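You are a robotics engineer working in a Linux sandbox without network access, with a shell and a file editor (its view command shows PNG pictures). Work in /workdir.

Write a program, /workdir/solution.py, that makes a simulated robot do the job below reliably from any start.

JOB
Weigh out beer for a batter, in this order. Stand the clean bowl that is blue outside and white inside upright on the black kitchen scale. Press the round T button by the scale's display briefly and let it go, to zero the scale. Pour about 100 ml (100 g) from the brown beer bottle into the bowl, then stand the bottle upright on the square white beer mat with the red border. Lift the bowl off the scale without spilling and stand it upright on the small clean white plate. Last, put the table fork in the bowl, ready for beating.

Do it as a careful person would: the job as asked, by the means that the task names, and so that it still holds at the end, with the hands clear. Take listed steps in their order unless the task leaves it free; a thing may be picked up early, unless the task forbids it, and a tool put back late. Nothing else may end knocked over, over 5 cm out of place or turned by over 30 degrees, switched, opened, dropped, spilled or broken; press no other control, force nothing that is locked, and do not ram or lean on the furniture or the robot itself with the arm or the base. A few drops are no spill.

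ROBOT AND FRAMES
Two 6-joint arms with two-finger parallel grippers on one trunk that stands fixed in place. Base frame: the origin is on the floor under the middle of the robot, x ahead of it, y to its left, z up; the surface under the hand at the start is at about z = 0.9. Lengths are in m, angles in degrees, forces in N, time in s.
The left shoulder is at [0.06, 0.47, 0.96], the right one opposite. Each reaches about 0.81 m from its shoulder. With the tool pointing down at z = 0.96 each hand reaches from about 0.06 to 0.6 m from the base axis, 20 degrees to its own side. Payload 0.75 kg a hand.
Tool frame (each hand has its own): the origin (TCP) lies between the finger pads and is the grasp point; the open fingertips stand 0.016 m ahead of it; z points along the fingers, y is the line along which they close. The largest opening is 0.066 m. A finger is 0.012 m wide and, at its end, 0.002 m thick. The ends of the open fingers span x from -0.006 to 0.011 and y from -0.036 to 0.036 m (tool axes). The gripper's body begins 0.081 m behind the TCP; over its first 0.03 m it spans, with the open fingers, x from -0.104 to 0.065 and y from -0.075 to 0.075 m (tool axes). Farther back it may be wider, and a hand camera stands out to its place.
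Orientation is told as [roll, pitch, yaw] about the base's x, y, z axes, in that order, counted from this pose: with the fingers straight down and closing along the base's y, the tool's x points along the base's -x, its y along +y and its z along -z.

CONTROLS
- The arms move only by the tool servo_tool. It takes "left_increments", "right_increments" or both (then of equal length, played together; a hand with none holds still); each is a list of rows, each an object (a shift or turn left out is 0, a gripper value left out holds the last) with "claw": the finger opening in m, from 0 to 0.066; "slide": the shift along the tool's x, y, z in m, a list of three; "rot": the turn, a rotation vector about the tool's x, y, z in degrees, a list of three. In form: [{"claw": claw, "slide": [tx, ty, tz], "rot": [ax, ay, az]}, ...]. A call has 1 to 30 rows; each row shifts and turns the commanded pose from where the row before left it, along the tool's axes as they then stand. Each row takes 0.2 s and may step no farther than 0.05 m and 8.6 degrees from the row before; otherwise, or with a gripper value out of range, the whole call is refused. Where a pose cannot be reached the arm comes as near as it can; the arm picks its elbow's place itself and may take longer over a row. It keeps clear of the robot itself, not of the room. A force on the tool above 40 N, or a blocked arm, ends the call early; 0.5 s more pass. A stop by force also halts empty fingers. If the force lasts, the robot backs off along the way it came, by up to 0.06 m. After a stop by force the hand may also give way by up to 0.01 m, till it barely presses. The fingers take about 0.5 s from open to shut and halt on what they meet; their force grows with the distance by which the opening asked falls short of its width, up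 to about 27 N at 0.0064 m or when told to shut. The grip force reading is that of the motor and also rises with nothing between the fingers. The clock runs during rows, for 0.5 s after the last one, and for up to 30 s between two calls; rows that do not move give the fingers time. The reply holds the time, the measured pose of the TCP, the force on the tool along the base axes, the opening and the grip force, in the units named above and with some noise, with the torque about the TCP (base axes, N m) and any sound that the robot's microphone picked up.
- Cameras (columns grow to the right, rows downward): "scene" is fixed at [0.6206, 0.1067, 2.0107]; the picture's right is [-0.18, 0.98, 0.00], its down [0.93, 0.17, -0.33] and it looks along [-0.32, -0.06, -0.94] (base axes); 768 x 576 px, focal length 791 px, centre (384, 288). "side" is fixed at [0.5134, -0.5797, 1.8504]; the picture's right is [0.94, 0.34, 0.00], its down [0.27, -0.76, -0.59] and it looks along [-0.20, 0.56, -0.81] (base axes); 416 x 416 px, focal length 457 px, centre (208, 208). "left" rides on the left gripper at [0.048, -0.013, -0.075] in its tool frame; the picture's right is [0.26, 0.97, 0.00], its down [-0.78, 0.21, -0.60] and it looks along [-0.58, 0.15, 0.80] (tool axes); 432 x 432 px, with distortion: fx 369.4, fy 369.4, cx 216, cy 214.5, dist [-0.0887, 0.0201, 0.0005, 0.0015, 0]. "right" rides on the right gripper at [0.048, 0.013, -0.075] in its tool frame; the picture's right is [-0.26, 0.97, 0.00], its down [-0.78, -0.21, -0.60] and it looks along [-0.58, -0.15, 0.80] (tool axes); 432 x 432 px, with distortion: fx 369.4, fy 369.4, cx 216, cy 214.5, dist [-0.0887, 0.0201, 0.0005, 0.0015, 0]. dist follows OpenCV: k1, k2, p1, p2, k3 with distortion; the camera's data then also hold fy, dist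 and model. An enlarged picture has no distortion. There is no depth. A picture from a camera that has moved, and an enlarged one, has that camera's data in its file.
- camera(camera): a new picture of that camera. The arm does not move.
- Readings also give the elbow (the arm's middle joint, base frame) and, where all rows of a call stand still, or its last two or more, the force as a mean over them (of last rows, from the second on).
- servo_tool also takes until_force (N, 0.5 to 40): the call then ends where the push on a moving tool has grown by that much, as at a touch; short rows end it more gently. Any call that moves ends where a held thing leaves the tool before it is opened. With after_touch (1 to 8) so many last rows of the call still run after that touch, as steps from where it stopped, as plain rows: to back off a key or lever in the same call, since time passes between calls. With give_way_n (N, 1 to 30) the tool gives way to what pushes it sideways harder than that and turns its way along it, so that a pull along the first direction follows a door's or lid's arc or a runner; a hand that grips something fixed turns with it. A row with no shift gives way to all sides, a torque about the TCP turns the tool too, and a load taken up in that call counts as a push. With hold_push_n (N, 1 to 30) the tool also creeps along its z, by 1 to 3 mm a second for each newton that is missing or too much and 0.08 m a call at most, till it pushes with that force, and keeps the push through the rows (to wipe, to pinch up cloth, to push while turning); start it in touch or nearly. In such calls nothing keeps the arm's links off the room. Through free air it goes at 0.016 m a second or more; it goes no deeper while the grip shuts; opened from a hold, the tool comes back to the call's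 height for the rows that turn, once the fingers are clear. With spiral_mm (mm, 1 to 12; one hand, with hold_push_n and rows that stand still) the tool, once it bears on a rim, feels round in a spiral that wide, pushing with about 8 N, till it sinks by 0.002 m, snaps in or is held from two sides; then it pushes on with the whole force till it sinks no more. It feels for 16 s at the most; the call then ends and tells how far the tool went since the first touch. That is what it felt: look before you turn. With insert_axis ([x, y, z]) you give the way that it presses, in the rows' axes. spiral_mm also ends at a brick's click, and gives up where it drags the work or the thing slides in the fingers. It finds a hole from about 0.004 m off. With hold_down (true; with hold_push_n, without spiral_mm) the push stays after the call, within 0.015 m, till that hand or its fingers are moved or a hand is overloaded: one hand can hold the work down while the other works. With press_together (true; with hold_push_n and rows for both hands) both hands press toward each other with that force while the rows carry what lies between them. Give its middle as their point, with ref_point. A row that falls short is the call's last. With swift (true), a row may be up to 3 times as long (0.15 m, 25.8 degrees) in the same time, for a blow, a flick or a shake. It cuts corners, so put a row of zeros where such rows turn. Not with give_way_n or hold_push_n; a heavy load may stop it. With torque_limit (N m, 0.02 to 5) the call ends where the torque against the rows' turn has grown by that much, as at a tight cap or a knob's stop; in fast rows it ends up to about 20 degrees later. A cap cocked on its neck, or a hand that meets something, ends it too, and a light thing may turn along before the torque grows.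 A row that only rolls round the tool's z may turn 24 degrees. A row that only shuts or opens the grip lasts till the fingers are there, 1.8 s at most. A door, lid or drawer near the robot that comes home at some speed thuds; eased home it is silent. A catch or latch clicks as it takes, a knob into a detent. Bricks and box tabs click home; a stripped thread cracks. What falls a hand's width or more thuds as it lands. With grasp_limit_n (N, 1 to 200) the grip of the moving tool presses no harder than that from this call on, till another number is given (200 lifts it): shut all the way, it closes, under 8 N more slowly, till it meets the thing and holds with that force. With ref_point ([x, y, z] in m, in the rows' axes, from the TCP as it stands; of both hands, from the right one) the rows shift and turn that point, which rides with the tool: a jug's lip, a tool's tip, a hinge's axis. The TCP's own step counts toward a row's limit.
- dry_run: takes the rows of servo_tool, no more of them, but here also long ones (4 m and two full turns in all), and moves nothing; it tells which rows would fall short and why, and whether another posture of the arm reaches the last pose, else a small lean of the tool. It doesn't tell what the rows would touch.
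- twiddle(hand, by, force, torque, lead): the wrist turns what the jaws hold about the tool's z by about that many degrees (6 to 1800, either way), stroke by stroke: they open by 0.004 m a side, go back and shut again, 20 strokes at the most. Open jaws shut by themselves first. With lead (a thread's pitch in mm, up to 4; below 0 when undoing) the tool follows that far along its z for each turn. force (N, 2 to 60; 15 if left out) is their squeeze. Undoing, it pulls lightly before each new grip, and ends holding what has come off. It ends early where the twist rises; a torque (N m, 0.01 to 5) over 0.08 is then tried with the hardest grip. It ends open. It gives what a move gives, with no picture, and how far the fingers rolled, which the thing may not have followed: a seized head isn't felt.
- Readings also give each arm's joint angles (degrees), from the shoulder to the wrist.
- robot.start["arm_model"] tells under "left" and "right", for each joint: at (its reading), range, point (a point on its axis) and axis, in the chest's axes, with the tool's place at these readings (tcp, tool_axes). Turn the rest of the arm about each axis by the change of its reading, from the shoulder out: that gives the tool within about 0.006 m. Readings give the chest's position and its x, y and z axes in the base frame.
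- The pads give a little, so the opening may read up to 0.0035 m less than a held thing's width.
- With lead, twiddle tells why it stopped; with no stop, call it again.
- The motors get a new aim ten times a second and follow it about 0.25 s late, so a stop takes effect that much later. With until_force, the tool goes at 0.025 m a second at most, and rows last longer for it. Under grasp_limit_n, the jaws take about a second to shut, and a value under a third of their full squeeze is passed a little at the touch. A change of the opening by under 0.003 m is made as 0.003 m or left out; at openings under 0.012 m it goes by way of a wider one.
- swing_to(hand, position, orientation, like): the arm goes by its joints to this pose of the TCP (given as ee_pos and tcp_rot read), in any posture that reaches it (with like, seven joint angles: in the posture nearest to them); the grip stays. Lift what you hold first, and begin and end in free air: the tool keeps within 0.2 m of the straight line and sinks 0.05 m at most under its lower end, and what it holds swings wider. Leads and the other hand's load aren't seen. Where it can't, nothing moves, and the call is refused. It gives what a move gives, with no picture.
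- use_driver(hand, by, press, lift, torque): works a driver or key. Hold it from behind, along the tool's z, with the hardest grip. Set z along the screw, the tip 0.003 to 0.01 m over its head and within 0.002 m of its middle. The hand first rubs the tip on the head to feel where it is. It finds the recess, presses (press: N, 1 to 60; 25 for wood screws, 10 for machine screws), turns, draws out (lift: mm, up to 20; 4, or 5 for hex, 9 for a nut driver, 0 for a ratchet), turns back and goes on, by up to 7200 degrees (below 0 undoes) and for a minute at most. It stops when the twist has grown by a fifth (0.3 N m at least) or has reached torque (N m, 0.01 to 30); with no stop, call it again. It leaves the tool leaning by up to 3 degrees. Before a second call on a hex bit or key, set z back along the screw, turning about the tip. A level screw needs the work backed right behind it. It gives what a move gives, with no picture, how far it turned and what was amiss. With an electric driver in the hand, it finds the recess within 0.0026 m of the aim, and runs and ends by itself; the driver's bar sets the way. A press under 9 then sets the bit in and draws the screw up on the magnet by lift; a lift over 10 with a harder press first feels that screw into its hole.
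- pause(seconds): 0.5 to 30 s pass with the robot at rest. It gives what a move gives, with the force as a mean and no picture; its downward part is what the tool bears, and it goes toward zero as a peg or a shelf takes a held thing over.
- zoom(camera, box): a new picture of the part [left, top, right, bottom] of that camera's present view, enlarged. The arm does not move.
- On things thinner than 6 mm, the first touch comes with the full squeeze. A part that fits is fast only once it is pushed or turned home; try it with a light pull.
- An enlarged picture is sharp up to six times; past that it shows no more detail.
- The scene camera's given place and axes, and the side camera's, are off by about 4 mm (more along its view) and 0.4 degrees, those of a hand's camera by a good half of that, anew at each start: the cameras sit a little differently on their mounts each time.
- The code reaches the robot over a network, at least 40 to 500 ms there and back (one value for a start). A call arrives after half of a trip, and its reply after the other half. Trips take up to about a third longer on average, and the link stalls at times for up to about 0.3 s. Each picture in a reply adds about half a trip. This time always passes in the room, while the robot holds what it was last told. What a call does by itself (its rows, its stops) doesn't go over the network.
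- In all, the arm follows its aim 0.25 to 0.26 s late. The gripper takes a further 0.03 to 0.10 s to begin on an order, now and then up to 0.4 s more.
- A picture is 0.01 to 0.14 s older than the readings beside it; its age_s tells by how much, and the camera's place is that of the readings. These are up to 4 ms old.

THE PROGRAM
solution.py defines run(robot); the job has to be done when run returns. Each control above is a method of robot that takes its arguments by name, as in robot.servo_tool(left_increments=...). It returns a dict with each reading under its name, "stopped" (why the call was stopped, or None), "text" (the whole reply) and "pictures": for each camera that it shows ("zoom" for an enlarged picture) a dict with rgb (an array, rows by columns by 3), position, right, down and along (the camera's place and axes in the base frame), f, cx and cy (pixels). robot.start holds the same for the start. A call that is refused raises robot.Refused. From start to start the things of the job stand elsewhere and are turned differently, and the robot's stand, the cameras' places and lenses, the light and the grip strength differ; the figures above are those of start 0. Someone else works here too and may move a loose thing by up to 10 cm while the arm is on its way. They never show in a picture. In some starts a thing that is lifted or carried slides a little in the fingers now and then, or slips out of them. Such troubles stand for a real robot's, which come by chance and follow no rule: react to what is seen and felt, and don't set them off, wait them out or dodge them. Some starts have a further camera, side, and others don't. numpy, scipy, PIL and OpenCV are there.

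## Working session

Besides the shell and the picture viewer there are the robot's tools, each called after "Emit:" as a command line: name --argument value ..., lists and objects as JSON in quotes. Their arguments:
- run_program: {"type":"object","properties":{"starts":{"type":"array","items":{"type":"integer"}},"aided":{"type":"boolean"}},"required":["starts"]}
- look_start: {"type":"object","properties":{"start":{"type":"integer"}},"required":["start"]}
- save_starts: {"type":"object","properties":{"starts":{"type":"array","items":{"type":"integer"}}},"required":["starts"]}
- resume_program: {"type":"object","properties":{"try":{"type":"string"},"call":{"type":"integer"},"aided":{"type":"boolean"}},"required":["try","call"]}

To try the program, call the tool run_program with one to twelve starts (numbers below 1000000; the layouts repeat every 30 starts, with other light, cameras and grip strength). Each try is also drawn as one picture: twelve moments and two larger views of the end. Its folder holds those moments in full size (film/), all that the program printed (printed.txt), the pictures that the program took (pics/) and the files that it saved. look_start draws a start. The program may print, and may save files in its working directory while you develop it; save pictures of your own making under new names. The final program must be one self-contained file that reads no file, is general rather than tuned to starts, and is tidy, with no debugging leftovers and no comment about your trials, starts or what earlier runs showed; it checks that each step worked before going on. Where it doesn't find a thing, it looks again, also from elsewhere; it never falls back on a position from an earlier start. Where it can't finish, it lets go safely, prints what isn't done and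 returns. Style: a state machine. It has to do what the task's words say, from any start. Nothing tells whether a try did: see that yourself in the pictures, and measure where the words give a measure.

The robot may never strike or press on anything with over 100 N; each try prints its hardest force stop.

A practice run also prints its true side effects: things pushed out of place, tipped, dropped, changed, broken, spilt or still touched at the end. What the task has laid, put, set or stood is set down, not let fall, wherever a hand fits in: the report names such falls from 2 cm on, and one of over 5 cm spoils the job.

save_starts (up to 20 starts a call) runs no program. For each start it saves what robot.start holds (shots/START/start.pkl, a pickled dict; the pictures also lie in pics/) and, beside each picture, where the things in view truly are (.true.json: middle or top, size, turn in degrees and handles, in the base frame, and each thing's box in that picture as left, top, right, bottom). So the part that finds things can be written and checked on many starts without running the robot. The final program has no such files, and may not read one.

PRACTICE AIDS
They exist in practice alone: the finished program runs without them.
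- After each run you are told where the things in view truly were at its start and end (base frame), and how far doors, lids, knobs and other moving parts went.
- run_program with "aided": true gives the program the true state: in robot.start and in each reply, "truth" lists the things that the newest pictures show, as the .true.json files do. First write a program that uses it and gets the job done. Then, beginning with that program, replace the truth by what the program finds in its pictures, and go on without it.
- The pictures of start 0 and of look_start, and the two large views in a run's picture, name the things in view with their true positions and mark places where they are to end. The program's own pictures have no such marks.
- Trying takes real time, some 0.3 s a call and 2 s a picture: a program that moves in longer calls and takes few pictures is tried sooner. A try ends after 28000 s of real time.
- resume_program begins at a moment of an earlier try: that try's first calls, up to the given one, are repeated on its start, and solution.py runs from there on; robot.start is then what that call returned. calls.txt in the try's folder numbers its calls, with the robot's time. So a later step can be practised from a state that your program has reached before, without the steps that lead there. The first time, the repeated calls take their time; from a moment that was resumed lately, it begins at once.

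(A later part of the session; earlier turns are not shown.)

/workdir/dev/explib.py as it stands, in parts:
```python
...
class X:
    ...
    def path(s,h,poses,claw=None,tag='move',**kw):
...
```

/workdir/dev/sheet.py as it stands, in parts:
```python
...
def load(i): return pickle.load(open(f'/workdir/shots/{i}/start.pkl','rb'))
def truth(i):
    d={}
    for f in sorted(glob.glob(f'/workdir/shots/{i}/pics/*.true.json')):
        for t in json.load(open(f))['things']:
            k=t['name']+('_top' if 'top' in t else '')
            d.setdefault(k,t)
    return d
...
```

View /workdir/view/a.jpg

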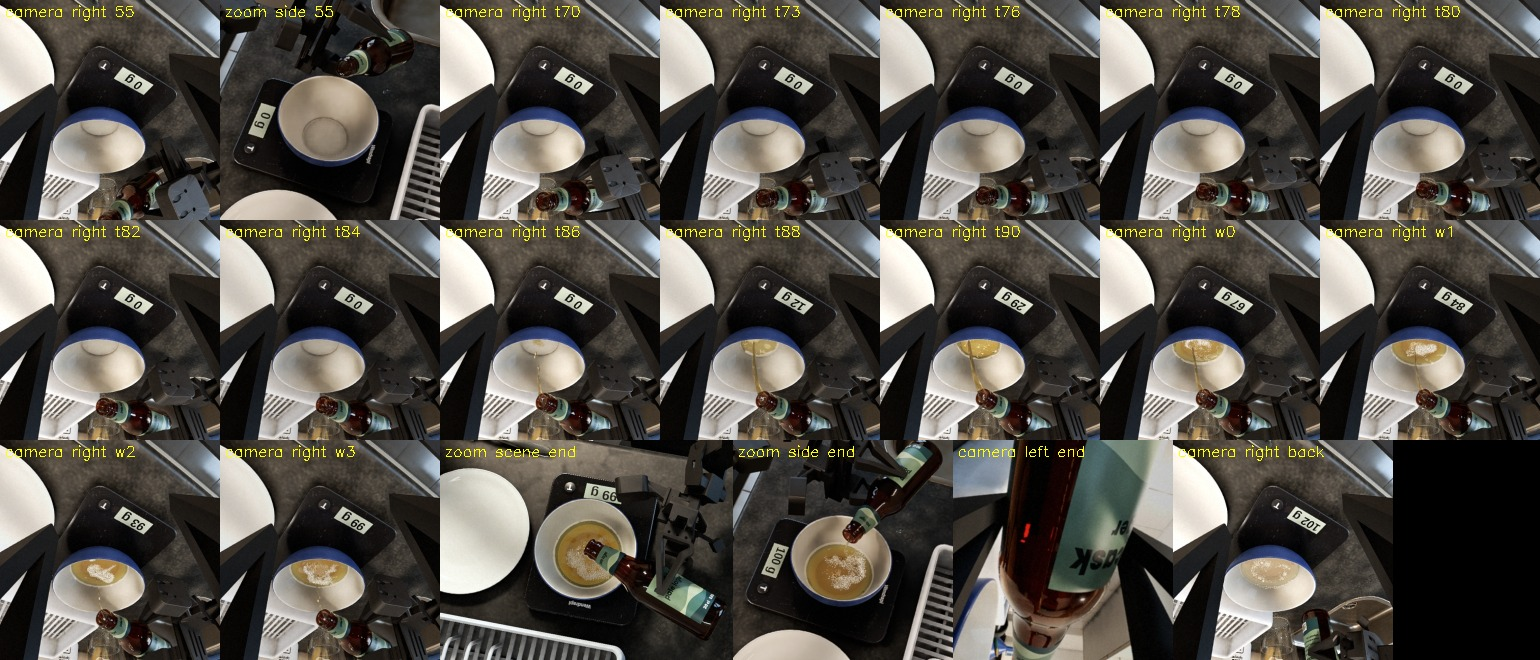

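```bash
cd /workdir && ls && ls src dev runs && cat src/p1_base.py
```

```text
dev
pics
runs
shots
solution.py
src
start0
view
dev:
cal.pkl
e_bowl.py
e_cal.py
e_pour.py
exp2.py
explib.py
fit0.py
geo.py
kin.py
kin0.py
logs.py
pics.py
sheet.py
shim.py
t1.py
t10.py
t11.py
t2.py
t3.py
t4.py
t5.py
t6.py
t7.py
t8.py
t9.py
tile.py

runs:
003_start0
004_start0
004_start1
004_start4
005_start0
006_start0
007_start0

src:
p1_base.py
p2_arm.py
"""Weigh out beer for a batter: bowl on the scale, tare, pour, bottle on the mat, bowl on the plate, fork in."""
import base64
import zlib

import cv2
import numpy as np
from scipy.spatial.transform import Rotation

# ---------------------------------------------------------------- geometry

DEG = np.pi / 180
UP = np.array([0.0, 0.0, 1.0])
TOOL_DOWN = np.diag([-1.0, 1.0, -1.0])


def rot_axis(angle, axis):
    """Rotation matrices about a coordinate axis, for any array of angles."""
    angle = np.asarray(angle, float)
    i, j = (axis + 1) % 3, (axis + 2) % 3
    out = np.zeros(angle.shape + (3, 3))
    out[..., axis, axis] = 1
    out[..., i, i] = out[..., j, j] = np.cos(angle)
    out[..., j, i] = np.sin(angle)
    out[..., i, j] = -np.sin(angle)
    return out


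def rot_x(angle):
    return rot_axis(angle, 0)


def rot_y(angle):
    return rot_axis(angle, 1)


def rot_z(angle):
    return rot_axis(angle, 2)


def rot_exp(vector):
    return Rotation.from_rotvec(vector).as_matrix()


def rot_log(matrix):
    return Rotation.from_matrix(matrix).as_rotvec()


def turned(matrix, vector):
    return (matrix @ np.asarray(vector, float)[..., None])[..., 0]


def heading(angle):
    angle = np.asarray(angle, float)
    return np.stack([np.cos(angle), np.sin(angle), np.zeros_like(angle)], -1)


def wrap(angle):
    return (angle + np.pi) % (2 * np.pi) - np.pi


def norm(vector):
    return np.linalg.norm(vector, axis=-1)


def unit(vector):
    vector = np.asarray(vector, float)
    return vector / (norm(vector)[..., None] + 1e-12)


def at_height(xy, z):
    return np.array([xy[0], xy[1], z])


def between(start, end, share, pivot=np.zeros(3)):
    """Poses on the straight way between two poses; the pivot (tool axes) keeps to the straight line."""
    share = np.asarray(share, float)[:, None]
    rot = start[0] @ rot_exp(share * rot_log(start[0].T @ end[0]))
    first, last = start[1] + start[0] @ pivot, end[1] + end[0] @ pivot
    return rot, first + (last - first) * share - rot @ pivot


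def eased(count):
    t = np.arange(1, count + 1) / count
    return t * t * (3 - 2 * t)


# ---------------------------------------------------------------- arm kinematics

UPPER_ARM = np.array([0.06, 0.0, 0.3])
FOREARM = 0.3
WRIST_TO_TCP = 0.2
JOINT_LOW = np.array([-175, -104, 2, -175, -105, -175]) * DEG
JOINT_HIGH = np.array([175, 70, 178, 175, 126, 175]) * DEG
REAL_JOINTS = [0, 1, 3, 4, 5, 6]
OPEN = 0.066


def chain(shoulder, q):
    """Tool axes, TCP, elbow and wrist for any array of joint angles."""
    waist = rot_z(q[..., 0])
    elbow = shoulder + waist @ rot_y(q[..., 1]) @ UPPER_ARM
    fore = waist @ rot_y(q[..., 1] + q[..., 2])
    wrist = elbow + fore[..., 2] * FOREARM
    rot = fore @ rot_z(q[..., 3]) @ rot_y(q[..., 4]) @ rot_z(q[..., 5])
    return rot, wrist + rot[..., 2] * WRIST_TO_TCP, elbow, wrist


def solve_joints(shoulder, rot, pos, bend):
    """Elbow-up joint angles for any array of poses, NaN where out of reach; bend is the sign of the wrist's pitch."""
    reach = pos - rot[..., 2] * WRIST_TO_TCP - shoulder
    span, upper = norm(reach), norm(UPPER_ARM)
    waist = np.arctan2(reach[..., 1], reach[..., 0])
    lean = np.arctan2(norm(reach[..., :2]), reach[..., 2])
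    with np.errstate(invalid="ignore"):
        lift = lean - np.arccos((upper ** 2 + span ** 2 - FOREARM ** 2) / (2 * upper * span))
        fore = lean + np.arccos((FOREARM ** 2 + span ** 2 - upper ** 2) / (2 * FOREARM * span))
    lift = lift - np.arctan2(UPPER_ARM[0], UPPER_ARM[2])
    rest = np.swapaxes(rot_z(waist) @ rot_y(fore), -1, -2) @ rot
    return np.stack([waist, lift, fore - lift,
                     np.arctan2(bend * rest[..., 1, 2], bend * rest[..., 0, 2]),
                     bend * np.arccos(np.clip(rest[..., 2, 2], -1, 1)),
                     np.arctan2(bend * rest[..., 2, 1], -bend * rest[..., 2, 0])], -1)


def strain(q):
    """Cost of a path of postures (last two axes: step, joint); infinite if the arm cannot follow it."""
    with np.errstate(invalid="ignore"):
        margin = np.minimum(q - JOINT_LOW, JOINT_HIGH - q).min((-1, -2)) / DEG
        bent = np.abs(q[..., 4]).min(-1) / DEG
        elbow = q[..., 2].min(-1) / DEG
        jump = np.abs(np.diff(q, axis=-2)).max((-1, -2), initial=0) / DEG
        cost = (np.maximum(25 - margin, 0) / 12) ** 2 + (np.maximum(32 - bent, 0) / 10) ** 2 \
            + (np.maximum(60 - elbow, 0) / 16) ** 2
        return np.where((margin > 5) & (bent > 6) & (elbow > 27) & (jump < 60), cost, np.inf)
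```

```bash
cd /workdir && cat src/p2_arm.py dev/shim.py dev/e_pour.py
```

```text
# ---------------------------------------------------------------- arm control

class Trouble(Exception):
    """A step did not go as planned."""


class Arm:
    """One arm, moved along true joint paths.

    The motors' readings differ from the true angles by offsets that the world model estimates, and the soft joints
    rest beside their command by a trim that is learnt from the readings.
    """

    def __init__(self, link, world, name):
        self.link, self.world, self.name = link, world, name
        model = link.robot.start["arm_model"][name]
        self.shoulder = np.add(model["point"][1], link.readings["chest position"])
        self.side = np.sign(self.shoulder[1])
        mirror = np.sign(model["axis"][0][2])
        self.signs = np.array([mirror, 1, 1, mirror, 1, mirror])
        self.aim = self.read_joints()
        self.trim = np.zeros(6)
        self.lost_aim = True

    def reading(self, key):
        return self.link.readings[f"{self.name}_{key}"]

    def read_pose(self):
        rot = Rotation.from_euler("xyz", self.reading("tcp_rot"), degrees=True).as_matrix() @ TOOL_DOWN
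        return rot, np.array(self.reading("ee_pos"), float)

    def read_joints(self):
        """The joint readings, refined with the finer reading of the tool's pose."""
        q = np.array(self.reading("joint angles"), float)[REAL_JOINTS] * self.signs * DEG
        rot, pos = self.read_pose()
        rots, places = self.forward(q + np.vstack([np.zeros(6), np.eye(6) * 1e-5]))
        miss = np.hstack([pos - places, 0.3 * rot_log(rot @ np.swapaxes(rots, 1, 2))])
        slope = (miss[0] - miss[1:]).T / 1e-5
        return q + np.linalg.solve(slope.T @ slope + 0.002 * np.eye(6), slope.T @ miss[0])

    def forward(self, q):
        return chain(self.shoulder, q)[:2]

    def inverse(self, rot, pos, bend=None):
        return solve_joints(self.shoulder, rot, pos, np.sign(self.wanted()[4]) if bend is None else bend)

    def offsets(self):
        return self.world.value(self.name + " joints")

    def joints(self):
        return self.read_joints() + self.offsets()

    def pose(self):
        return self.forward(self.joints())

    def wanted(self):
        return self.aim - self.trim + self.offsets()

    def goal(self):
        return self.forward(self.wanted())

    def width(self):
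        return self.reading("width")

    def sag(self):
        """How far the tool hangs below its command."""
        return self.forward(self.aim)[1][2] - self.read_pose()[1][2]

    def rows(self, aims):
        rot, pos = self.forward(np.vstack([self.aim, aims]))
        back = np.swapaxes(rot[:-1], 1, 2)
        slides, turns = turned(back, np.diff(pos, axis=0)), rot_log(back @ rot[1:]) / DEG
        return [{"slide": s.tolist(), "rot": t.tolist()} for s, t in zip(slides, turns)]

    def command(self, aims, claw=None, **options):
        """Play commanded joint angles, one row each. Returns why the arm did not get to the end, or None."""
        if not np.isfinite(aims).all():
            raise Trouble(f"the {self.name} arm cannot reach there")
        for first in range(0, len(aims), 30):
            part = aims[first:first + 30]
            rows = self.rows(part)
            if claw is not None:
                rows[0]["claw"] = float(claw)
            reply = self.link.call("servo_tool", **{self.name + "_increments": rows}, **options)
            self.aim = part[-1]
            why = reply["stopped"] or next((reply[key] for key in reply if "out of reach" in key), None)
            if why:
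                self.aim, self.lost_aim = self.read_joints() + self.trim, True
                return why
        return None

    def follow(self, path, trim=None, **options):
        """Follow true joint angles; with trim, change over to that trim on the way."""
        trim = self.trim if trim is None else trim
        trims = self.trim + eased(len(path))[:, None] * (trim - self.trim)
        self.trim = trim
        return self.command(path - self.offsets() + trims, **options)

    def line(self, rot, pos, pace=0.04, turn=7.0, pivot=np.zeros(3), least=1):
        """Joint path of a straight move that starts and ends softly; pace and turn are the most for one row."""
        start = self.goal()
        angle = norm(rot_log(start[0].T @ rot))
        count = 1.5 * max((norm(pos - start[1]) + angle * norm(pivot)) / pace, angle / DEG / turn)
        return self.inverse(*between(start, (rot, pos), eased(max(int(np.ceil(count)), least)), pivot))

    def move(self, rot, pos, pace=0.04, turn=7.0, pivot=np.zeros(3), least=1, **options):
        return self.follow(self.line(rot, pos, pace, turn, pivot, least), **options)

    def shift(self, step, **options):
        rot, pos = self.goal()
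        return self.move(rot, pos + step, **options)

    def settle(self, tolerance=0.002, tries=3, weights=np.eye(3)):
        """Trim the command until the tool rests where it is wanted; weights says which directions count."""
        for attempt in range(tries):
            miss = self.wanted() - self.joints()
            (rot, pos), (goal_rot, goal_pos) = self.pose(), self.goal()
            if norm(weights @ (goal_pos - pos)) < tolerance and norm(rot_log(goal_rot @ rot.T)) < 6 * tolerance:
                return
            miss = np.clip(miss * (1.0 if attempt == 0 else 0.8), -5 * DEG, 5 * DEG)
            count = 1 + int(norm(goal_pos - pos) / 0.008)
            self.follow(np.tile(self.wanted(), (count + 1, 1)), self.trim + miss)

    def grip(self, opening, rows=1, **options):
        return self.command(np.tile(self.aim, (rows, 1)), claw=opening, **options)

    def swing(self, q):
        """Go by the joints to these true angles, with an empty hand."""
        aim = q - self.offsets()
        rot, pos = self.forward(aim)
        angles = Rotation.from_matrix(rot @ TOOL_DOWN).as_euler("xyz", degrees=True)
        reply = self.link.call("swing_to", hand=self.name, position=pos.tolist(), orientation=angles.tolist(),
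                               like=np.insert(aim * self.signs / DEG, 2, 0.0).tolist())
        self.aim, self.trim, self.lost_aim = aim, np.zeros(6), False
        if reply["stopped"] or np.abs(self.read_joints() - aim).max() > 25 * DEG:
            self.aim, self.lost_aim = self.read_joints(), True
            raise Trouble(f"the {self.name} arm did not get where it was sent")


class Link:
    """The robot with its newest readings."""

    def __init__(self, robot):
        self.robot = robot
        self.readings = robot.start
        self.heard = ""

    def call(self, control, **arguments):
        reply = getattr(self.robot, control)(**arguments)
        if "left_ee_pos" in reply:
            self.readings = reply
            self.heard += reply.get("heard", "")
        return reply

    def wait(self, seconds):
        self.call("pause", seconds=seconds)

    def now(self):
        return self.readings["time_s"]


# ---- development shim
import os, sys, pickle, time
START=int(os.getcwd().split('start')[-1].split('_')[0])
sys.stdout=open('out.txt','w',buffering=1)
np.set_printoptions(precision=4,suppress=True,linewidth=200)
LOG=[]; TAG=['']; TRUTH={}
class Spy:
    def __init__(s,robot):
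        s._r=robot; s.Refused=robot.Refused; s.start=robot.start; s.resumed='arm_model' not in robot.start or robot.start.get('time_s',1)>0
        if s.resumed:
            f=f'/workdir/shots/{START}/start.pkl'
            if not os.path.exists(f): f=sorted(__import__('glob').glob(f'/workdir/runs/*_start{START}/start.pkl'))[0]
            first=pickle.load(open(f,'rb')); s.start={**first,**robot.pause(seconds=.5),'pictures':first['pictures']}
        else: pickle.dump(s.start,open('start.pkl','wb'))
        s.state=s.start; s._note('start',{},s.start)
    def _note(s,name,kw,r):
        t=r.get('truth',[]); t=t['things'] if isinstance(t,dict) else t
        for a in t: TRUTH[a['name']+('_top' if 'top' in a else '')]=a
        if 'left_ee_pos' in r: s.state={k:v for k,v in r.items() if k not in('pictures','text','truth')}
        LOG.append(dict(tag=f"{name} {kw.get('camera','')} {TAG[0]}".replace('  ',' '),kw=kw,r=r,state=s.state,extra=EXTRA()))
    def __getattr__(s,name):
        def f(**kw):
            r=getattr(s._r,name)(**kw); s._note(name,kw,r); return r
        return f
def EXTRA(): return None
def th(k):
    t=TRUTH[k]; return t['centre'],t.get('yaw'),t.get('tilt'),t.get('foot_top_z')
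def run(robot):
    try: experiment(Spy(robot))
    finally: pickle.dump(LOG,open('log.pkl','wb'))
OFFS={0:{'right':[-1.09,-.03,-.12,2.76,.42,2.14],'left':[-.21,-.49,.44,-1.12,-1.78,-.41]}}
class W:
    def value(s,k): return np.array(OFFS[START][k.split()[0]])*DEG
def zoom(robot,c,P,half,tag):
    p=robot.start['pictures'][c]; d=np.asarray(P,float)-p['position']; z=d@p['along']
    u=p['cx']+p['f']*(d@p['right'])/z; v=p['cy']+p['f']*(d@p['down'])/z; h=half*p['f']/z; TAG[0]=tag
    robot.zoom(camera=c,box=[int(max(0,u-h)),int(max(0,v-h)),int(u+h),int(v+h)])
def cam(robot,c,tag): TAG[0]=tag; robot.camera(camera=c)
def show(a,tag):
    print(tag,a.link.now(),'true',a.pose()[1],'miss',((a.goal()[1]-a.pose()[1])*1e3).round(1),'aim-q',((a.aim-a.read_joints())/DEG).round(1),'q',(a.joints()/DEG).round(0),'w',a.width(),a.link.heard); a.link.heard=''
def experiment(robot):
    link=Link(robot); L=Arm(link,W(),'left'); Rt=Arm(link,W(),'right')
    b=np.array([.522,.165,.9]); bowl=np.array([.427,-.04,0]); disp=np.array([.324,-.04,.918]); mat=np.array([.339,.39,.902])
    Rt.swing(Rt.inverse(rot_z(48*DEG)@rot_y(-8*DEG)@TOOL_DOWN,np.array([.255,-.135,1.1]),1)); Rt.grip(OPEN)
    G=rot_y(-80*DEG)@TOOL_DOWN; H=.09; az=-15*DEG; R=rot_z(az)@G; p=b+UP*H; a=heading(az)
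    L.grip(OPEN); L.swing(L.inverse(R,p-a*.14+UP*.1,-1)); show(L,'pre')
    L.move(R,p-a*.1); L.settle(); show(L,'pre'); cam(robot,'left','pre')
    L.move(R,p-a*.05); L.settle(.001); show(L,'pre')
    L.move(R,p,pace=.012); show(L,'at'); L.grip(0); show(L,'shut'); cam(robot,'left','shut'); print(th('beer bottle'))
    L.shift(UP*.05,pace=.02); show(L,'up'); L.settle(); show(L,'up'); cam(robot,'left','up'); print(th('beer bottle'))
    def pose(t,psi=-20*DEG):
        t=np.asarray(t,float); B=rot_z(psi)@rot_x(t*DEG); k=[0,30,45,55,60,75,90,105]
        s=np.interp(t,k,[.145,.07,.032,.015,.012,.012,.012,.012]); z=np.interp(t,k,[1.175,1.15,1.115,1.09,1.078,1.052,1.04,1.035])
        m=bowl+s[...,None]*heading(psi+np.pi/2)+z[...,None]*UP
        return B@G,m-B[...,2]*(.207-H)
    L.move(*pose(0),pace=.025,turn=4); show(L,'ready'); L.settle(); show(L,'ready')
    L.follow(L.inverse(*pose(55*eased(18)))); show(L,'55'); L.settle(.003); show(L,'55'); cam(robot,'right','55'); zoom(robot,'side',bowl+UP*1.0,.16,'55'); print(th('beer bottle'))
    for t in list(range(58,76,3))+list(range(76,100,2)):
        L.follow(L.inverse(*pose([t]))); R,p=L.pose(); ax=R@G.T@UP
        print(t,'tilt',(np.arccos(ax[2])/DEG).round(1),'lip',p+ax*(.207-H),link.now(),link.heard); link.heard=''
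        cam(robot,'right','t%d'%t)
        if t>=90: break
    for k in range(4): link.wait(1); cam(robot,'right','w%d'%k)
    zoom(robot,'scene',bowl+UP*.98,.16,'end'); zoom(robot,'side',bowl+UP*1.0,.16,'end'); cam(robot,'left','end'); print(th('beer bottle'))
    L.follow(L.inverse(*pose(t*(1-eased(20))))); show(L,'back'); L.settle(); show(L,'back'); cam(robot,'right','back')
    R=rot_z(40*DEG)@G
    L.move(R,mat+UP*(H+.05),pace=.03,turn=4); show(L,'mat'); L.settle(); show(L,'mat'); cam(robot,'scene','mat'); print(th('beer bottle'))
    L.move(R,mat+UP*(H+.008),pace=.015); show(L,'low'); L.settle(); show(L,'low'); cam(robot,'left','low'); print(th('beer bottle'))
    L.move(R,mat+UP*H,least=6,trim=np.zeros(6)); show(L,'down'); cam(robot,'left','down'); print(th('beer bottle'))
    L.grip(OPEN); show(L,'open'); L.shift(-heading(40*DEG)*.08,pace=.02); show(L,'out'); cam(robot,'left','out'); print(th('beer bottle'))
```

```bash
cd /workdir && cat dev/sheet.py dev/geo.py dev/fit0.py dev/logs.py dev/tile.py dev/pics.py
```

```text
import pickle,sys,numpy as np,cv2,json,glob
def load(i): return pickle.load(open(f'/workdir/shots/{i}/start.pkl','rb'))
def truth(i):
    d={}
    for f in sorted(glob.glob(f'/workdir/shots/{i}/pics/*.true.json')):
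        for t in json.load(open(f))['things']:
            k=t['name']+('_top' if 'top' in t else '')
            d.setdefault(k,t)
    return d
if __name__=='__main__':
    for g in range(5):
        ims=[]
        for i in range(g*6,g*6+6):
            im=load(i)['pictures']['scene']['rgb'][:,:,::-1].copy()
            cv2.putText(im,str(i),(10,40),0,1.3,(0,255,255),3)
            ims.append(cv2.resize(im,(768,576)))
        cv2.imwrite(f'view/scene{g}.jpg',np.vstack([np.hstack(ims[:2]),np.hstack(ims[2:4]),np.hstack(ims[4:])]))
    for i in range(40):
        t=truth(i); s=load(i)
        def f(k):
            if k not in t: return 'NONE'
            c=t[k].get('centre',t[k].get('top'))
            return '%.3f,%6.3f,%.3f %4d'%(*c,t[k].get('yaw',0))
        print(i,'|'.join(f(k) for k in ['cereal bowl','beer bottle','beer mat','kitchen scale','side plate','table fork']), list(s['pictures'])[-1])
import numpy as np, cv2
from scipy.spatial.transform import Rotation as Rot
class Cam:
    def __init__(s,p):
        s.img=p['rgb']; s.p=np.array(p['position'],float)
        R=np.array([p['right'],p['down'],p['along']],float).T
        u,_,v=np.linalg.svd(R); s.R=u@v
        s.f=p['f']; s.c=np.array([p['cx'],p['cy']],float); s.d=np.array(p.get('dist',[0]*5),float)
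    def proj(s,X,R=None,p=None):
        R=s.R if R is None else R; p=s.p if p is None else p
        q=(np.asarray(X,float)-p)@R
        z=np.maximum(q[...,2],1e-3)
        x=q[...,0]/z;y=q[...,1]/z
        k1,k2,p1,p2,k3=s.d; r2=np.minimum(x*x+y*y,2)
        g=1+r2*(k1+r2*k2)
        return np.stack([x*g+2*p1*x*y+p2*(r2+2*x*x),y*g+p1*(r2+2*y*y)+2*p2*x*y],-1)*s.f+s.c-0.5
    def ortho(s,x0,x1,y0,y1,z,res):
        X,Y=np.meshgrid(np.arange(x0,x1,res),np.arange(y0,y1,res),indexing='ij')
        uv=s.proj(np.stack([X,Y,np.full_like(X,z)],-1)).astype(np.float32)
        return cv2.remap(s.img,uv[...,0],uv[...,1],cv2.INTER_LINEAR)
from geo import *
def rv(v): return Rot.from_rotvec(v).as_matrix()
def circle(r,z,n=72):
    a=np.arange(n)*2*np.pi/n; N=np.stack([np.cos(a),np.sin(a),0*a],1)
    return N*r+[0,0,z],N
def rect(cx,cy,a,b,z,n=10,cut=.85):
    P=[];N=[]
    for t in np.linspace(-cut,cut,n):
        for s in(-1,1):
            P+=[[cx+s*a/2,cy+t*b/2,z],[cx+t*a/2,cy+s*b/2,z]]; N+=[[s,0,0],[0,s,0]]
    return np.array(P),np.array(N,float)
def place(sh,x,y,yaw=0):
    R=rv([0,0,yaw]); return sh[0]@R.T+[x,y,0],sh[1]@R.T
def samp(im,uv): return cv2.remap(im,uv[...,0].astype(np.float32),uv[...,1].astype(np.float32),cv2.INTER_LINEAR,borderMode=cv2.BORDER_REPLICATE)
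def normals(c,P,N,R,p):
    uv=c.proj(P,R,p); T=np.cross(N,[0,0,1.])
    t=c.proj(P+T*1e-4,R,p)-uv; n=np.stack([t[:,1],-t[:,0]],1); n/=np.linalg.norm(n,axis=1,keepdims=True)+1e-12
    n*=np.sign(((c.proj(P+N*1e-4,R,p)-uv)*n).sum(1))[:,None]
    return uv,n
def inside(c,uv,m=4):
    H,W=c.img.shape[:2]; return (uv[...,0]>m)&(uv[...,0]<W-1-m)&(uv[...,1]>m)&(uv[...,1]<H-1-m)
def fitcam(c,P,N,mask=None,coarse=50,dbg=None):
    g=c.img[:,:,0].astype(np.float32)
    R,p=c.R.copy(),c.p.copy()
    uv,n=normals(c,P,N,R,p)
    if coarse:
        gb=cv2.GaussianBlur(g,(0,0),3); gx=cv2.Sobel(gb,-1,1,0)/8; gy=cv2.Sobel(gb,-1,0,1)/8
        if mask is not None: gx*=~mask; gy*=~mask
        s=np.arange(-coarse,coarse+1,3); S=np.stack(np.meshgrid(s,s),-1).reshape(-1,1,2)
        best=None
        for roll in np.radians([-4,-2,0,2,4]):
            R2=R@rv([0,0,roll]); uv,n=normals(c,P,N,R2,p); q=uv+S
            sc=(np.clip(-(samp(gx,q)*n[:,0]+samp(gy,q)*n[:,1]),0,10)*inside(c,q)).sum(1)
            k=sc.argmax()
            if best is None or sc[k]>best[0]: best=(sc[k],R2,S[k,0])
        R=best[1]@rv([best[2][1]/c.f,-best[2][0]/c.f,0])
    g=cv2.GaussianBlur(g,(0,0),.8)
    x=np.r_[Rot.from_matrix(R@c.R.T).as_rotvec(),0,0,0]
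    pose=lambda x:(rv(x[:3])@c.R,c.p+x[3:])
    W0=np.diag(1/np.array([.1,.1,.1,.03,.03,.03])**2)
    for w in(12,9,6,4,3,3):
        R,p=pose(x); uv,n=normals(c,P,N,R,p)
        t=np.arange(-w-1,w+1.1,.5); q=uv[:,None]+n[:,None]*t[:,None]
        pr=samp(g,q); d=pr[:,:-4]-pr[:,4:]; t=t[2:-2]
        k=np.clip(d.argmax(1),1,len(t)-2); i=np.arange(len(k)); a,b,e=d[i,k-1],d[i,k],d[i,k+1]
        off=t[k]+.5*np.clip(.5*(a-e)/np.minimum(a-2*b+e,-1e-6),-1,1); m=uv+n*off[:,None]
        ok=(b>25)&inside(c,m)&inside(c,uv)&(abs(off)<w-.5)
        if mask is not None: ok&=samp(mask.astype(np.float32),m[None])[0]<.01
        if ok.sum()<15: return None
        res=lambda x:((c.proj(P[ok],*pose(x))-m[ok])*n[ok]).sum(1)
        for _ in range(4):
            r=res(x); J=np.stack([(res(x+1e-5*v)-r)/1e-5 for v in np.eye(6)],1)
            wt=1/(1+(r/(w/4))**2)/.5**2
            H=J.T@(J*wt[:,None])+W0; x=x-np.linalg.solve(H,J.T@(wt*r)+W0@x)
    r=res(x)
    if dbg is not None:
        im=c.img[:,:,::-1].copy()
        for a in c.proj(P): cv2.circle(im,tuple(np.round(a).astype(int)),1,(0,0,255),-1)
        for a,o in zip(c.proj(P,*pose(x)),ok): cv2.circle(im,tuple(np.round(a).astype(int)),1,(0,255,0) if o else (255,0,0),-1)
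        dbg.append(im)
    return dict(R=pose(x)[0],p=pose(x)[1],cov=np.linalg.inv(H),n=int((abs(r)<1).sum()),rms=np.median(abs(r)),x=x)
def world(T,rb=.0735,rp=.099,zp=.919):
    out=[place(circle(rb,.9675),*T['cereal bowl']['centre'][:2]),place(circle(rp,zp,90),*T['side plate']['centre'][:2]),
      place(rect(0,0,.094,.094,.902,14),*T['beer mat']['centre'][:2],np.radians(T['beer mat']['yaw'])),place(rect(-.086,0,.024,.06,.9185,10),*T['kitchen scale']['centre'][:2])]
    return np.vstack([o[0] for o in out]),np.vstack([o[1] for o in out])
import pickle,numpy as np,glob
def loadlog(d): return pickle.load(open(f'/workdir/runs/{d}/log.pkl','rb'))
def pic(e): return list(e['r']['pictures'].values())[0]
def find(L,tag): return [e for e in L if e['tag'].strip()==tag]
def truths(r):
    t=r.get('truth',[]); t=t['things'] if isinstance(t,dict) else t
    return {a['name']+('_top' if 'top' in a else ''):a for a in t}
import sys,cv2,numpy as np
def tile(ims,out,cols=3,h=400,labels=None):
    r=[]
    for k,im in enumerate(ims):
        if isinstance(im,str): im=cv2.imread(im)
        if im.ndim==2: im=cv2.cvtColor(im,cv2.COLOR_GRAY2BGR)
        im=cv2.resize(im,(int(im.shape[1]*h/im.shape[0]),h),interpolation=cv2.INTER_AREA if im.shape[0]>h else cv2.INTER_CUBIC)
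        if labels: cv2.putText(im,str(labels[k]),(4,16),0,0.5,(0,255,255),1)
        r.append(im)
    rows=[np.hstack(r[i:i+cols]) for i in range(0,len(r),cols)]
    W=max(x.shape[1] for x in rows)
    cv2.imwrite(out,np.vstack([np.pad(x,((0,0),(0,W-x.shape[1]),(0,0))) for x in rows]),[cv2.IMWRITE_JPEG_QUALITY,92])
if __name__=='__main__':
    tile(sys.argv[4:],sys.argv[1],int(sys.argv[2]),int(sys.argv[3]),[s.split('/')[-1][:-4] for s in sys.argv[4:]])
import sys
from logs import *
from tile import tile
L=loadlog(sys.argv[1]); pat=sys.argv[2].split('|'); 
E=[e for e in L[1:] if e['r'].get('pictures') and any(p in e['tag'] for p in pat)]
if len(sys.argv)>5: E=eval('E['+sys.argv[5]+']')
tile([pic(e)['rgb'][:,:,::-1].copy() for e in E],'view/a.jpg',int(sys.argv[3]),int(sys.argv[4]),[e['tag'] for e in E])
```

View /workdir/start0/pics/000_scene.png

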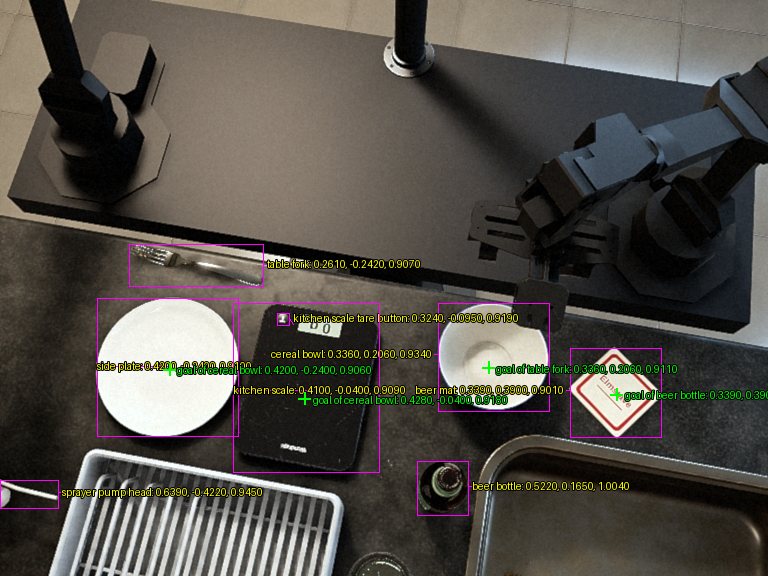

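```bash
cd /workdir && ls runs/007_start0 runs/007_start0/film view | head -80; cat runs/007_start0/out.txt | cut -c1-220 | head -70; python3 - <<'E'
import sys; sys.path.insert(0,'dev')
from sheet import *
import json
t=truth(0)
for k,v in t.items(): print(k, {a:b for a,b in v.items() if a not in ('name','box')})
s=load(0); print(s.keys()); print(s['arm_model']['left'])
E
```

```text
runs/007_start0:
calls.txt
film
film.png
log.pkl
out.txt
pics
printed.txt
solution.py

runs/007_start0/film:
00_39s.png
01_48s.png
02_53s.png
03_66s.png
04_71s.png
05_76s.png
06_81s.png
07_86s.png
08_95s.png
09_104s.png
10_111s.png
11_111s.png

view:
a.jpg
scene0.jpg
scene1.jpg
scene2.jpg
scene3.jpg
scene4.jpg
pre 47.5 true [0.3871 0.2007 1.0895] miss [-0.3  0.5  0.5] aim-q [-0.  -0.1  0.3  0.7 -0.3 -0.5] q [-58. -13. 131. -75. -44.  60.] w 0.066 
pre 49.4 true [0.425  0.1902 0.9883] miss [0.5 0.7 1.7] aim-q [ 0.1 -0.1  0.1  0.5 -0.3 -0. ] q [-53.   6. 133. -52. -50.  31.] w 0.066 
pre 53.4 true [0.4742 0.1768 0.9886] miss [-0.5  1.1  1.4] aim-q [-0.  -0.5 -0.4  0.8 -0.8 -0.7] q [-47.  12. 124. -48. -45.  32.] w 0.066 
at 55.3 true [0.5201 0.1645 0.9901] miss [ 1.9  0.5 -0.1] aim-q [ 0.2 -0.2 -1.   0.   0.1  0.6] q [-43.  18. 115. -45. -41.  32.] w 0.066 
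shut 56.8 true [0.5204 0.1629 0.9904] miss [ 1.6  2.1 -0.4] aim-q [ 0.2 -0.3 -0.8 -0.3 -0.1  0.3] q [-43.  18. 114. -45. -41.  32.] w 0.0585 
([0.523, 0.167, 1.004], -102.0, 0, [0.9, 1.107])
up 58.2 true [0.5235 0.1642 1.0105] miss [-1.5  0.8 29.5] aim-q [-0.  -3.  -0.9  1.  -0.4 -0.6] q [-43.  15. 112. -55. -35.  44.] w 0.0585 
up 60.8 true [0.5218 0.1641 1.0405] miss [ 0.2  0.9 -0.5] aim-q [ 0.1 -3.2 -0.8  1.1 -0.4 -0.6] q [-43.  12. 111. -54. -35.  43.] w 0.0585 
([0.524, 0.168, 1.054], -101.0, 1, [0.95, 1.158])
ready 62.6 true [0.4744 0.0966 1.0614] miss [ 2.2 -0.4 -3.4] aim-q [ 0.2 -2.6 -1.2  1.2 -0.4 -0.5] q [-53.  12. 107. -65. -36.  53.] w 0.0585 
ready 65.5 true [0.477  0.0978 1.0661] miss [-0.4 -1.6 -8.1] aim-q [ 0.1 -1.  -1.   0.6 -0.1  0.1] q [-53.  12. 107. -64. -37.  53.] w 0.0585 
55 69.7 true [0.4676 0.0659 1.0315] miss [-2.7 -1.8 -8.6] aim-q [-0.2 -0.8 -0.9  0.7 -0.9  0.3] q [-60.  22. 101. -68. -52. 105.] w 0.0585 
55 70.9 true [0.4652 0.0638 1.0254] miss [-0.3  0.4 -2.5] aim-q [-0.2 -0.7 -0.6  0.8 -0.7  0.1] q [-60.  23. 101. -69. -53. 106.] w 0.0585 
([0.464, 0.055, 1.032], -103.0, 55, [0.947, 1.118])
58 tilt 57.3 lip [ 0.4316 -0.029   1.0872] 71.9 
61 tilt 60.1 lip [ 0.4308 -0.0313  1.0831] 72.7 
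64 tilt 63.0 lip [ 0.4306 -0.0318  1.0781] 73.5 
67 tilt 66.2 lip [ 0.4302 -0.0322  1.0709] 74.4 
70 tilt 69.4 lip [ 0.4302 -0.0323  1.0641] 75.2 
73 tilt 72.7 lip [ 0.4303 -0.0325  1.0591] 76.1 
76 tilt 75.4 lip [ 0.4298 -0.0331  1.0557] 76.9 
78 tilt 77.6 lip [ 0.4299 -0.0329  1.0499] 77.8 
80 tilt 79.7 lip [ 0.4298 -0.0327  1.0467] 78.6 
82 tilt 82.0 lip [ 0.4305 -0.0326  1.0419] 79.5 
84 tilt 84.0 lip [ 0.4305 -0.033   1.039 ] 80.3 
86 tilt 86.4 lip [ 0.4302 -0.0332  1.0342] 81.2 
88 tilt 88.3 lip [ 0.4299 -0.0335  1.0315] 82.0 
90 tilt 90.6 lip [ 0.4296 -0.0336  1.0274] 82.9 
([0.468, 0.066, 1.029], -6.0, 91, [0.997, 1.062])
back 94.6 true [0.4799 0.0908 1.0437] miss [-3.3  5.5 14.3] aim-q [ 0.  -3.2 -0.   0.6 -0.  -0.3] q [-53.  15. 106. -64. -37.  54.] w 0.0585 
back 95.8 true [0.4758 0.0957 1.0592] miss [ 0.8  0.5 -1.2] aim-q [ 0.  -2.9 -0.1  0.5 -0.5 -0.2] q [-53.  12. 107. -64. -36.  53.] w 0.0585 
mat 101.0 true [0.3383 0.3909 1.0467] miss [ 0.7 -0.9 -4.7] aim-q [ 0.1 -1.5 -0.2  0.4 -0.6  0.2] q [ -58.  -11.  139. -103.  -89.   50.] w 0.0581 
mat 103.9 true [0.3383 0.3912 1.0413] miss [ 0.7 -1.2  0.7] aim-q [-0.  -0.  -0.8  0.9 -0.7 -0.1] q [ -58.   -9.  139. -103.  -90.   51.] w 0.0581 
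([0.337, 0.397, 1.056], -46.0, 1, [0.952, 1.16])
low 105.6 true [0.3403 0.3899 1.0047] miss [-1.3  0.1 -4.7] aim-q [-0.2  0.1 -0.1  0.6 -0.1 -0.2] q [ -58.   -3.  141. -103.  -88.   41.] w 0.0581 
low 106.6 true [0.3396 0.3902 1.0005] miss [-0.6 -0.2 -0.5] aim-q [-0.4  0.1  0.   0.5 -0.1 -0.3] q [ -58.   -2.  142. -103.  -88.   40.] w 0.0581 
([0.338, 0.396, 1.015], -46.0, 1, [0.911, 1.119])
down 108.4 true [0.3382 0.3908 0.9911] miss [ 0.8 -0.8  0.9] aim-q [-0.   0.1 -0.1  0.4 -0.1 -0.1] q [ -58.   -1.  142. -103.  -87.   38.] w 0.0581 
([0.337, 0.397, 1.006], -46.0, 1, [0.902, 1.11])
open 109.3 true [0.3382 0.3909 0.9907] miss [ 0.8 -0.9  1.3] aim-q [-0.   0.  -0.1  0.3 -0.1  0.1] q [ -58.   -1.  142. -103.  -87.   38.] w 0.066 
out 111.0 true [0.2783 0.3423 0.9897] miss [-0.6 -3.7  2.3] aim-q [-0.4 -0.1 -0.7 -0.1 -0.3 -0.1] q [ -75.    3.  138. -116.  -98.   36.] w 0.066 
([0.338, 0.398, 1.005], -46.0, 0, [0.902, 1.109])
cereal bowl {'centre': [0.336, 0.206, 0.934], 'size': [0.15, 0.148, 0.068], 'yaw': -51.0, 'tilt': 0, 'foot_top_z': [0.9, 0.968]}
kitchen scale pan_top {'top': [0.428, -0.04, 0.918], 'size': [0.146, 0.14], 'yaw': -90.0}
kitchen scale tare button {'centre': [0.324, -0.095, 0.919], 'handles': [[0.324, -0.095, 0.921]], 'moves': 'slides', 'axis': [0.0, 0.0, -1.0], 'now': -0.0, 'shut_open': [0.0, 0.002]}
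beer bottle {'centre': [0.522, 0.165, 1.004], 'size': [0.059, 0.059, 0.207], 'yaw': -103.0, 'tilt': 0, 'foot_top_z': [0.9, 1.107]}
beer mat {'centre': [0.339, 0.39, 0.901], 'size': [0.094, 0.094, 0.002], 'yaw': 51.0, 'tilt': 0, 'foot_top_z': [0.9, 0.902]}
side plate_top {'top': [0.42, -0.24, 0.906], 'size': [0.117, 0.117], 'yaw': -90.0}
table fork {'centre': [0.261, -0.242, 0.907], 'size': [0.203, 0.027, 0.014], 'yaw': -93.0, 'tilt': 0, 'foot_top_z': [0.9, 0.914]}
dish brush {'centre': [0.371, -0.705, 0.916], 'size': [0.277, 0.079, 0.056], 'yaw': 0.0, 'tilt': 12, 'foot_top_z': [0.864, 0.969]}
side plate {'centre': [0.42, -0.24, 0.91], 'size': [0.2, 0.197, 0.02], 'yaw': -90.0, 'tilt': 0, 'foot_top_z': [0.9, 0.92]}
kitchen scale {'centre': [0.41, -0.04, 0.909], 'size': [0.17, 0.22, 0.018], 'yaw': -90.0, 'tilt': 0, 'foot_top_z': [0.9, 0.918]}
relief valve {'centre': [0.628, -0.513, 0.96], 'handles': [[0.628, -0.513, 0.961]], 'moves': 'slides', 'axis': [0.32, -0.21, 0.92], 'now': -0.0, 'shut_open': [0.0, 0.008]}
sprayer plunger {'centre': [0.615, -0.529, 0.928], 'handles': [[0.612, -0.552, 0.924]], 'moves': 'slides', 'axis': [-0.15, -0.97, -0.18], 'now': 0.0, 'shut_open': [0.0, 0.085]}
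sprayer pump head {'centre': [0.639, -0.422, 0.945], 'size': [0.181, 0.07, 0.216], 'yaw': -5.0, 'tilt': 100, 'foot_top_z': [0.862, 1.027]}
funnel {'centre': [0.605, -0.665, 0.962], 'size': [0.135, 0.115, 0.125], 'yaw': -90.0, 'tilt': 0, 'foot_top_z': [0.9, 1.025]}
thumb lever {'centre': [0.661, -0.53, 0.912], 'handles': [[0.673, -0.539, 0.906]], 'moves': 'turns', 'axis': [0.32, -0.21, 0.92], 'pivot': [0.641, -0.521, 0.921], 'now': -0.0, 'shut_open': [0.0, 14.0]}
dict_keys(['stopped', 'text', 'time_s', 'left_ee_pos', 'left_tcp_rot', 'left_contact_force', 'left_torque', 'left_width', 'left_gripper_force', 'left_joint angles', 'left_elbow', 'right_ee_pos', 'right_tcp_rot', 'right_contact_force', 'right_torque', 'right_width', 'right_gripper_force', 'right_joint angles', 'right_elbow', 'chest position', 'chest axes', 'pictures', 'arm_model'])
{'at': [49.01, 0.9, 0.0, 66.44, 0.03, 113.32, 48.91], 'range': [[-175.0, 175.0], [-104.0, 70.0], [0.0, 0.0], [2.0, 178.0], [-175.0, 175.0], [-105.0, 126.0], [-175.0, 175.0]], 'point': [[0.06, 0.47, -0.048], [0.06, 0.47, 0.0], [0.06, 0.47, 0.0], [0.1022, 0.4215, 0.299], [0.2232, 0.2822, 0.3761], [0.2838, 0.2125, 0.4146], [0.2829, 0.2134, 0.3099]], 'axis': [[0.0, 0.0, -1.0], [0.7548, 0.656, 0.0], [0.0, 0.0, 0.0], [0.7548, 0.656, 0.0], [-0.6054, 0.6965, -0.3853], [0.7549, 0.6558, -0.0005], [0.0079, -0.0083, 0.9999]], 'slides': [False, False, False, False, False, False, False], 'tcp': [0.2823, 0.2142, 0.2149], 'tool_axes': [[-1.0, 0.0011, 0.0071], [0.0011, 1.0, 0.0083], [-0.0071, 0.0083, -0.9999]]}
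```

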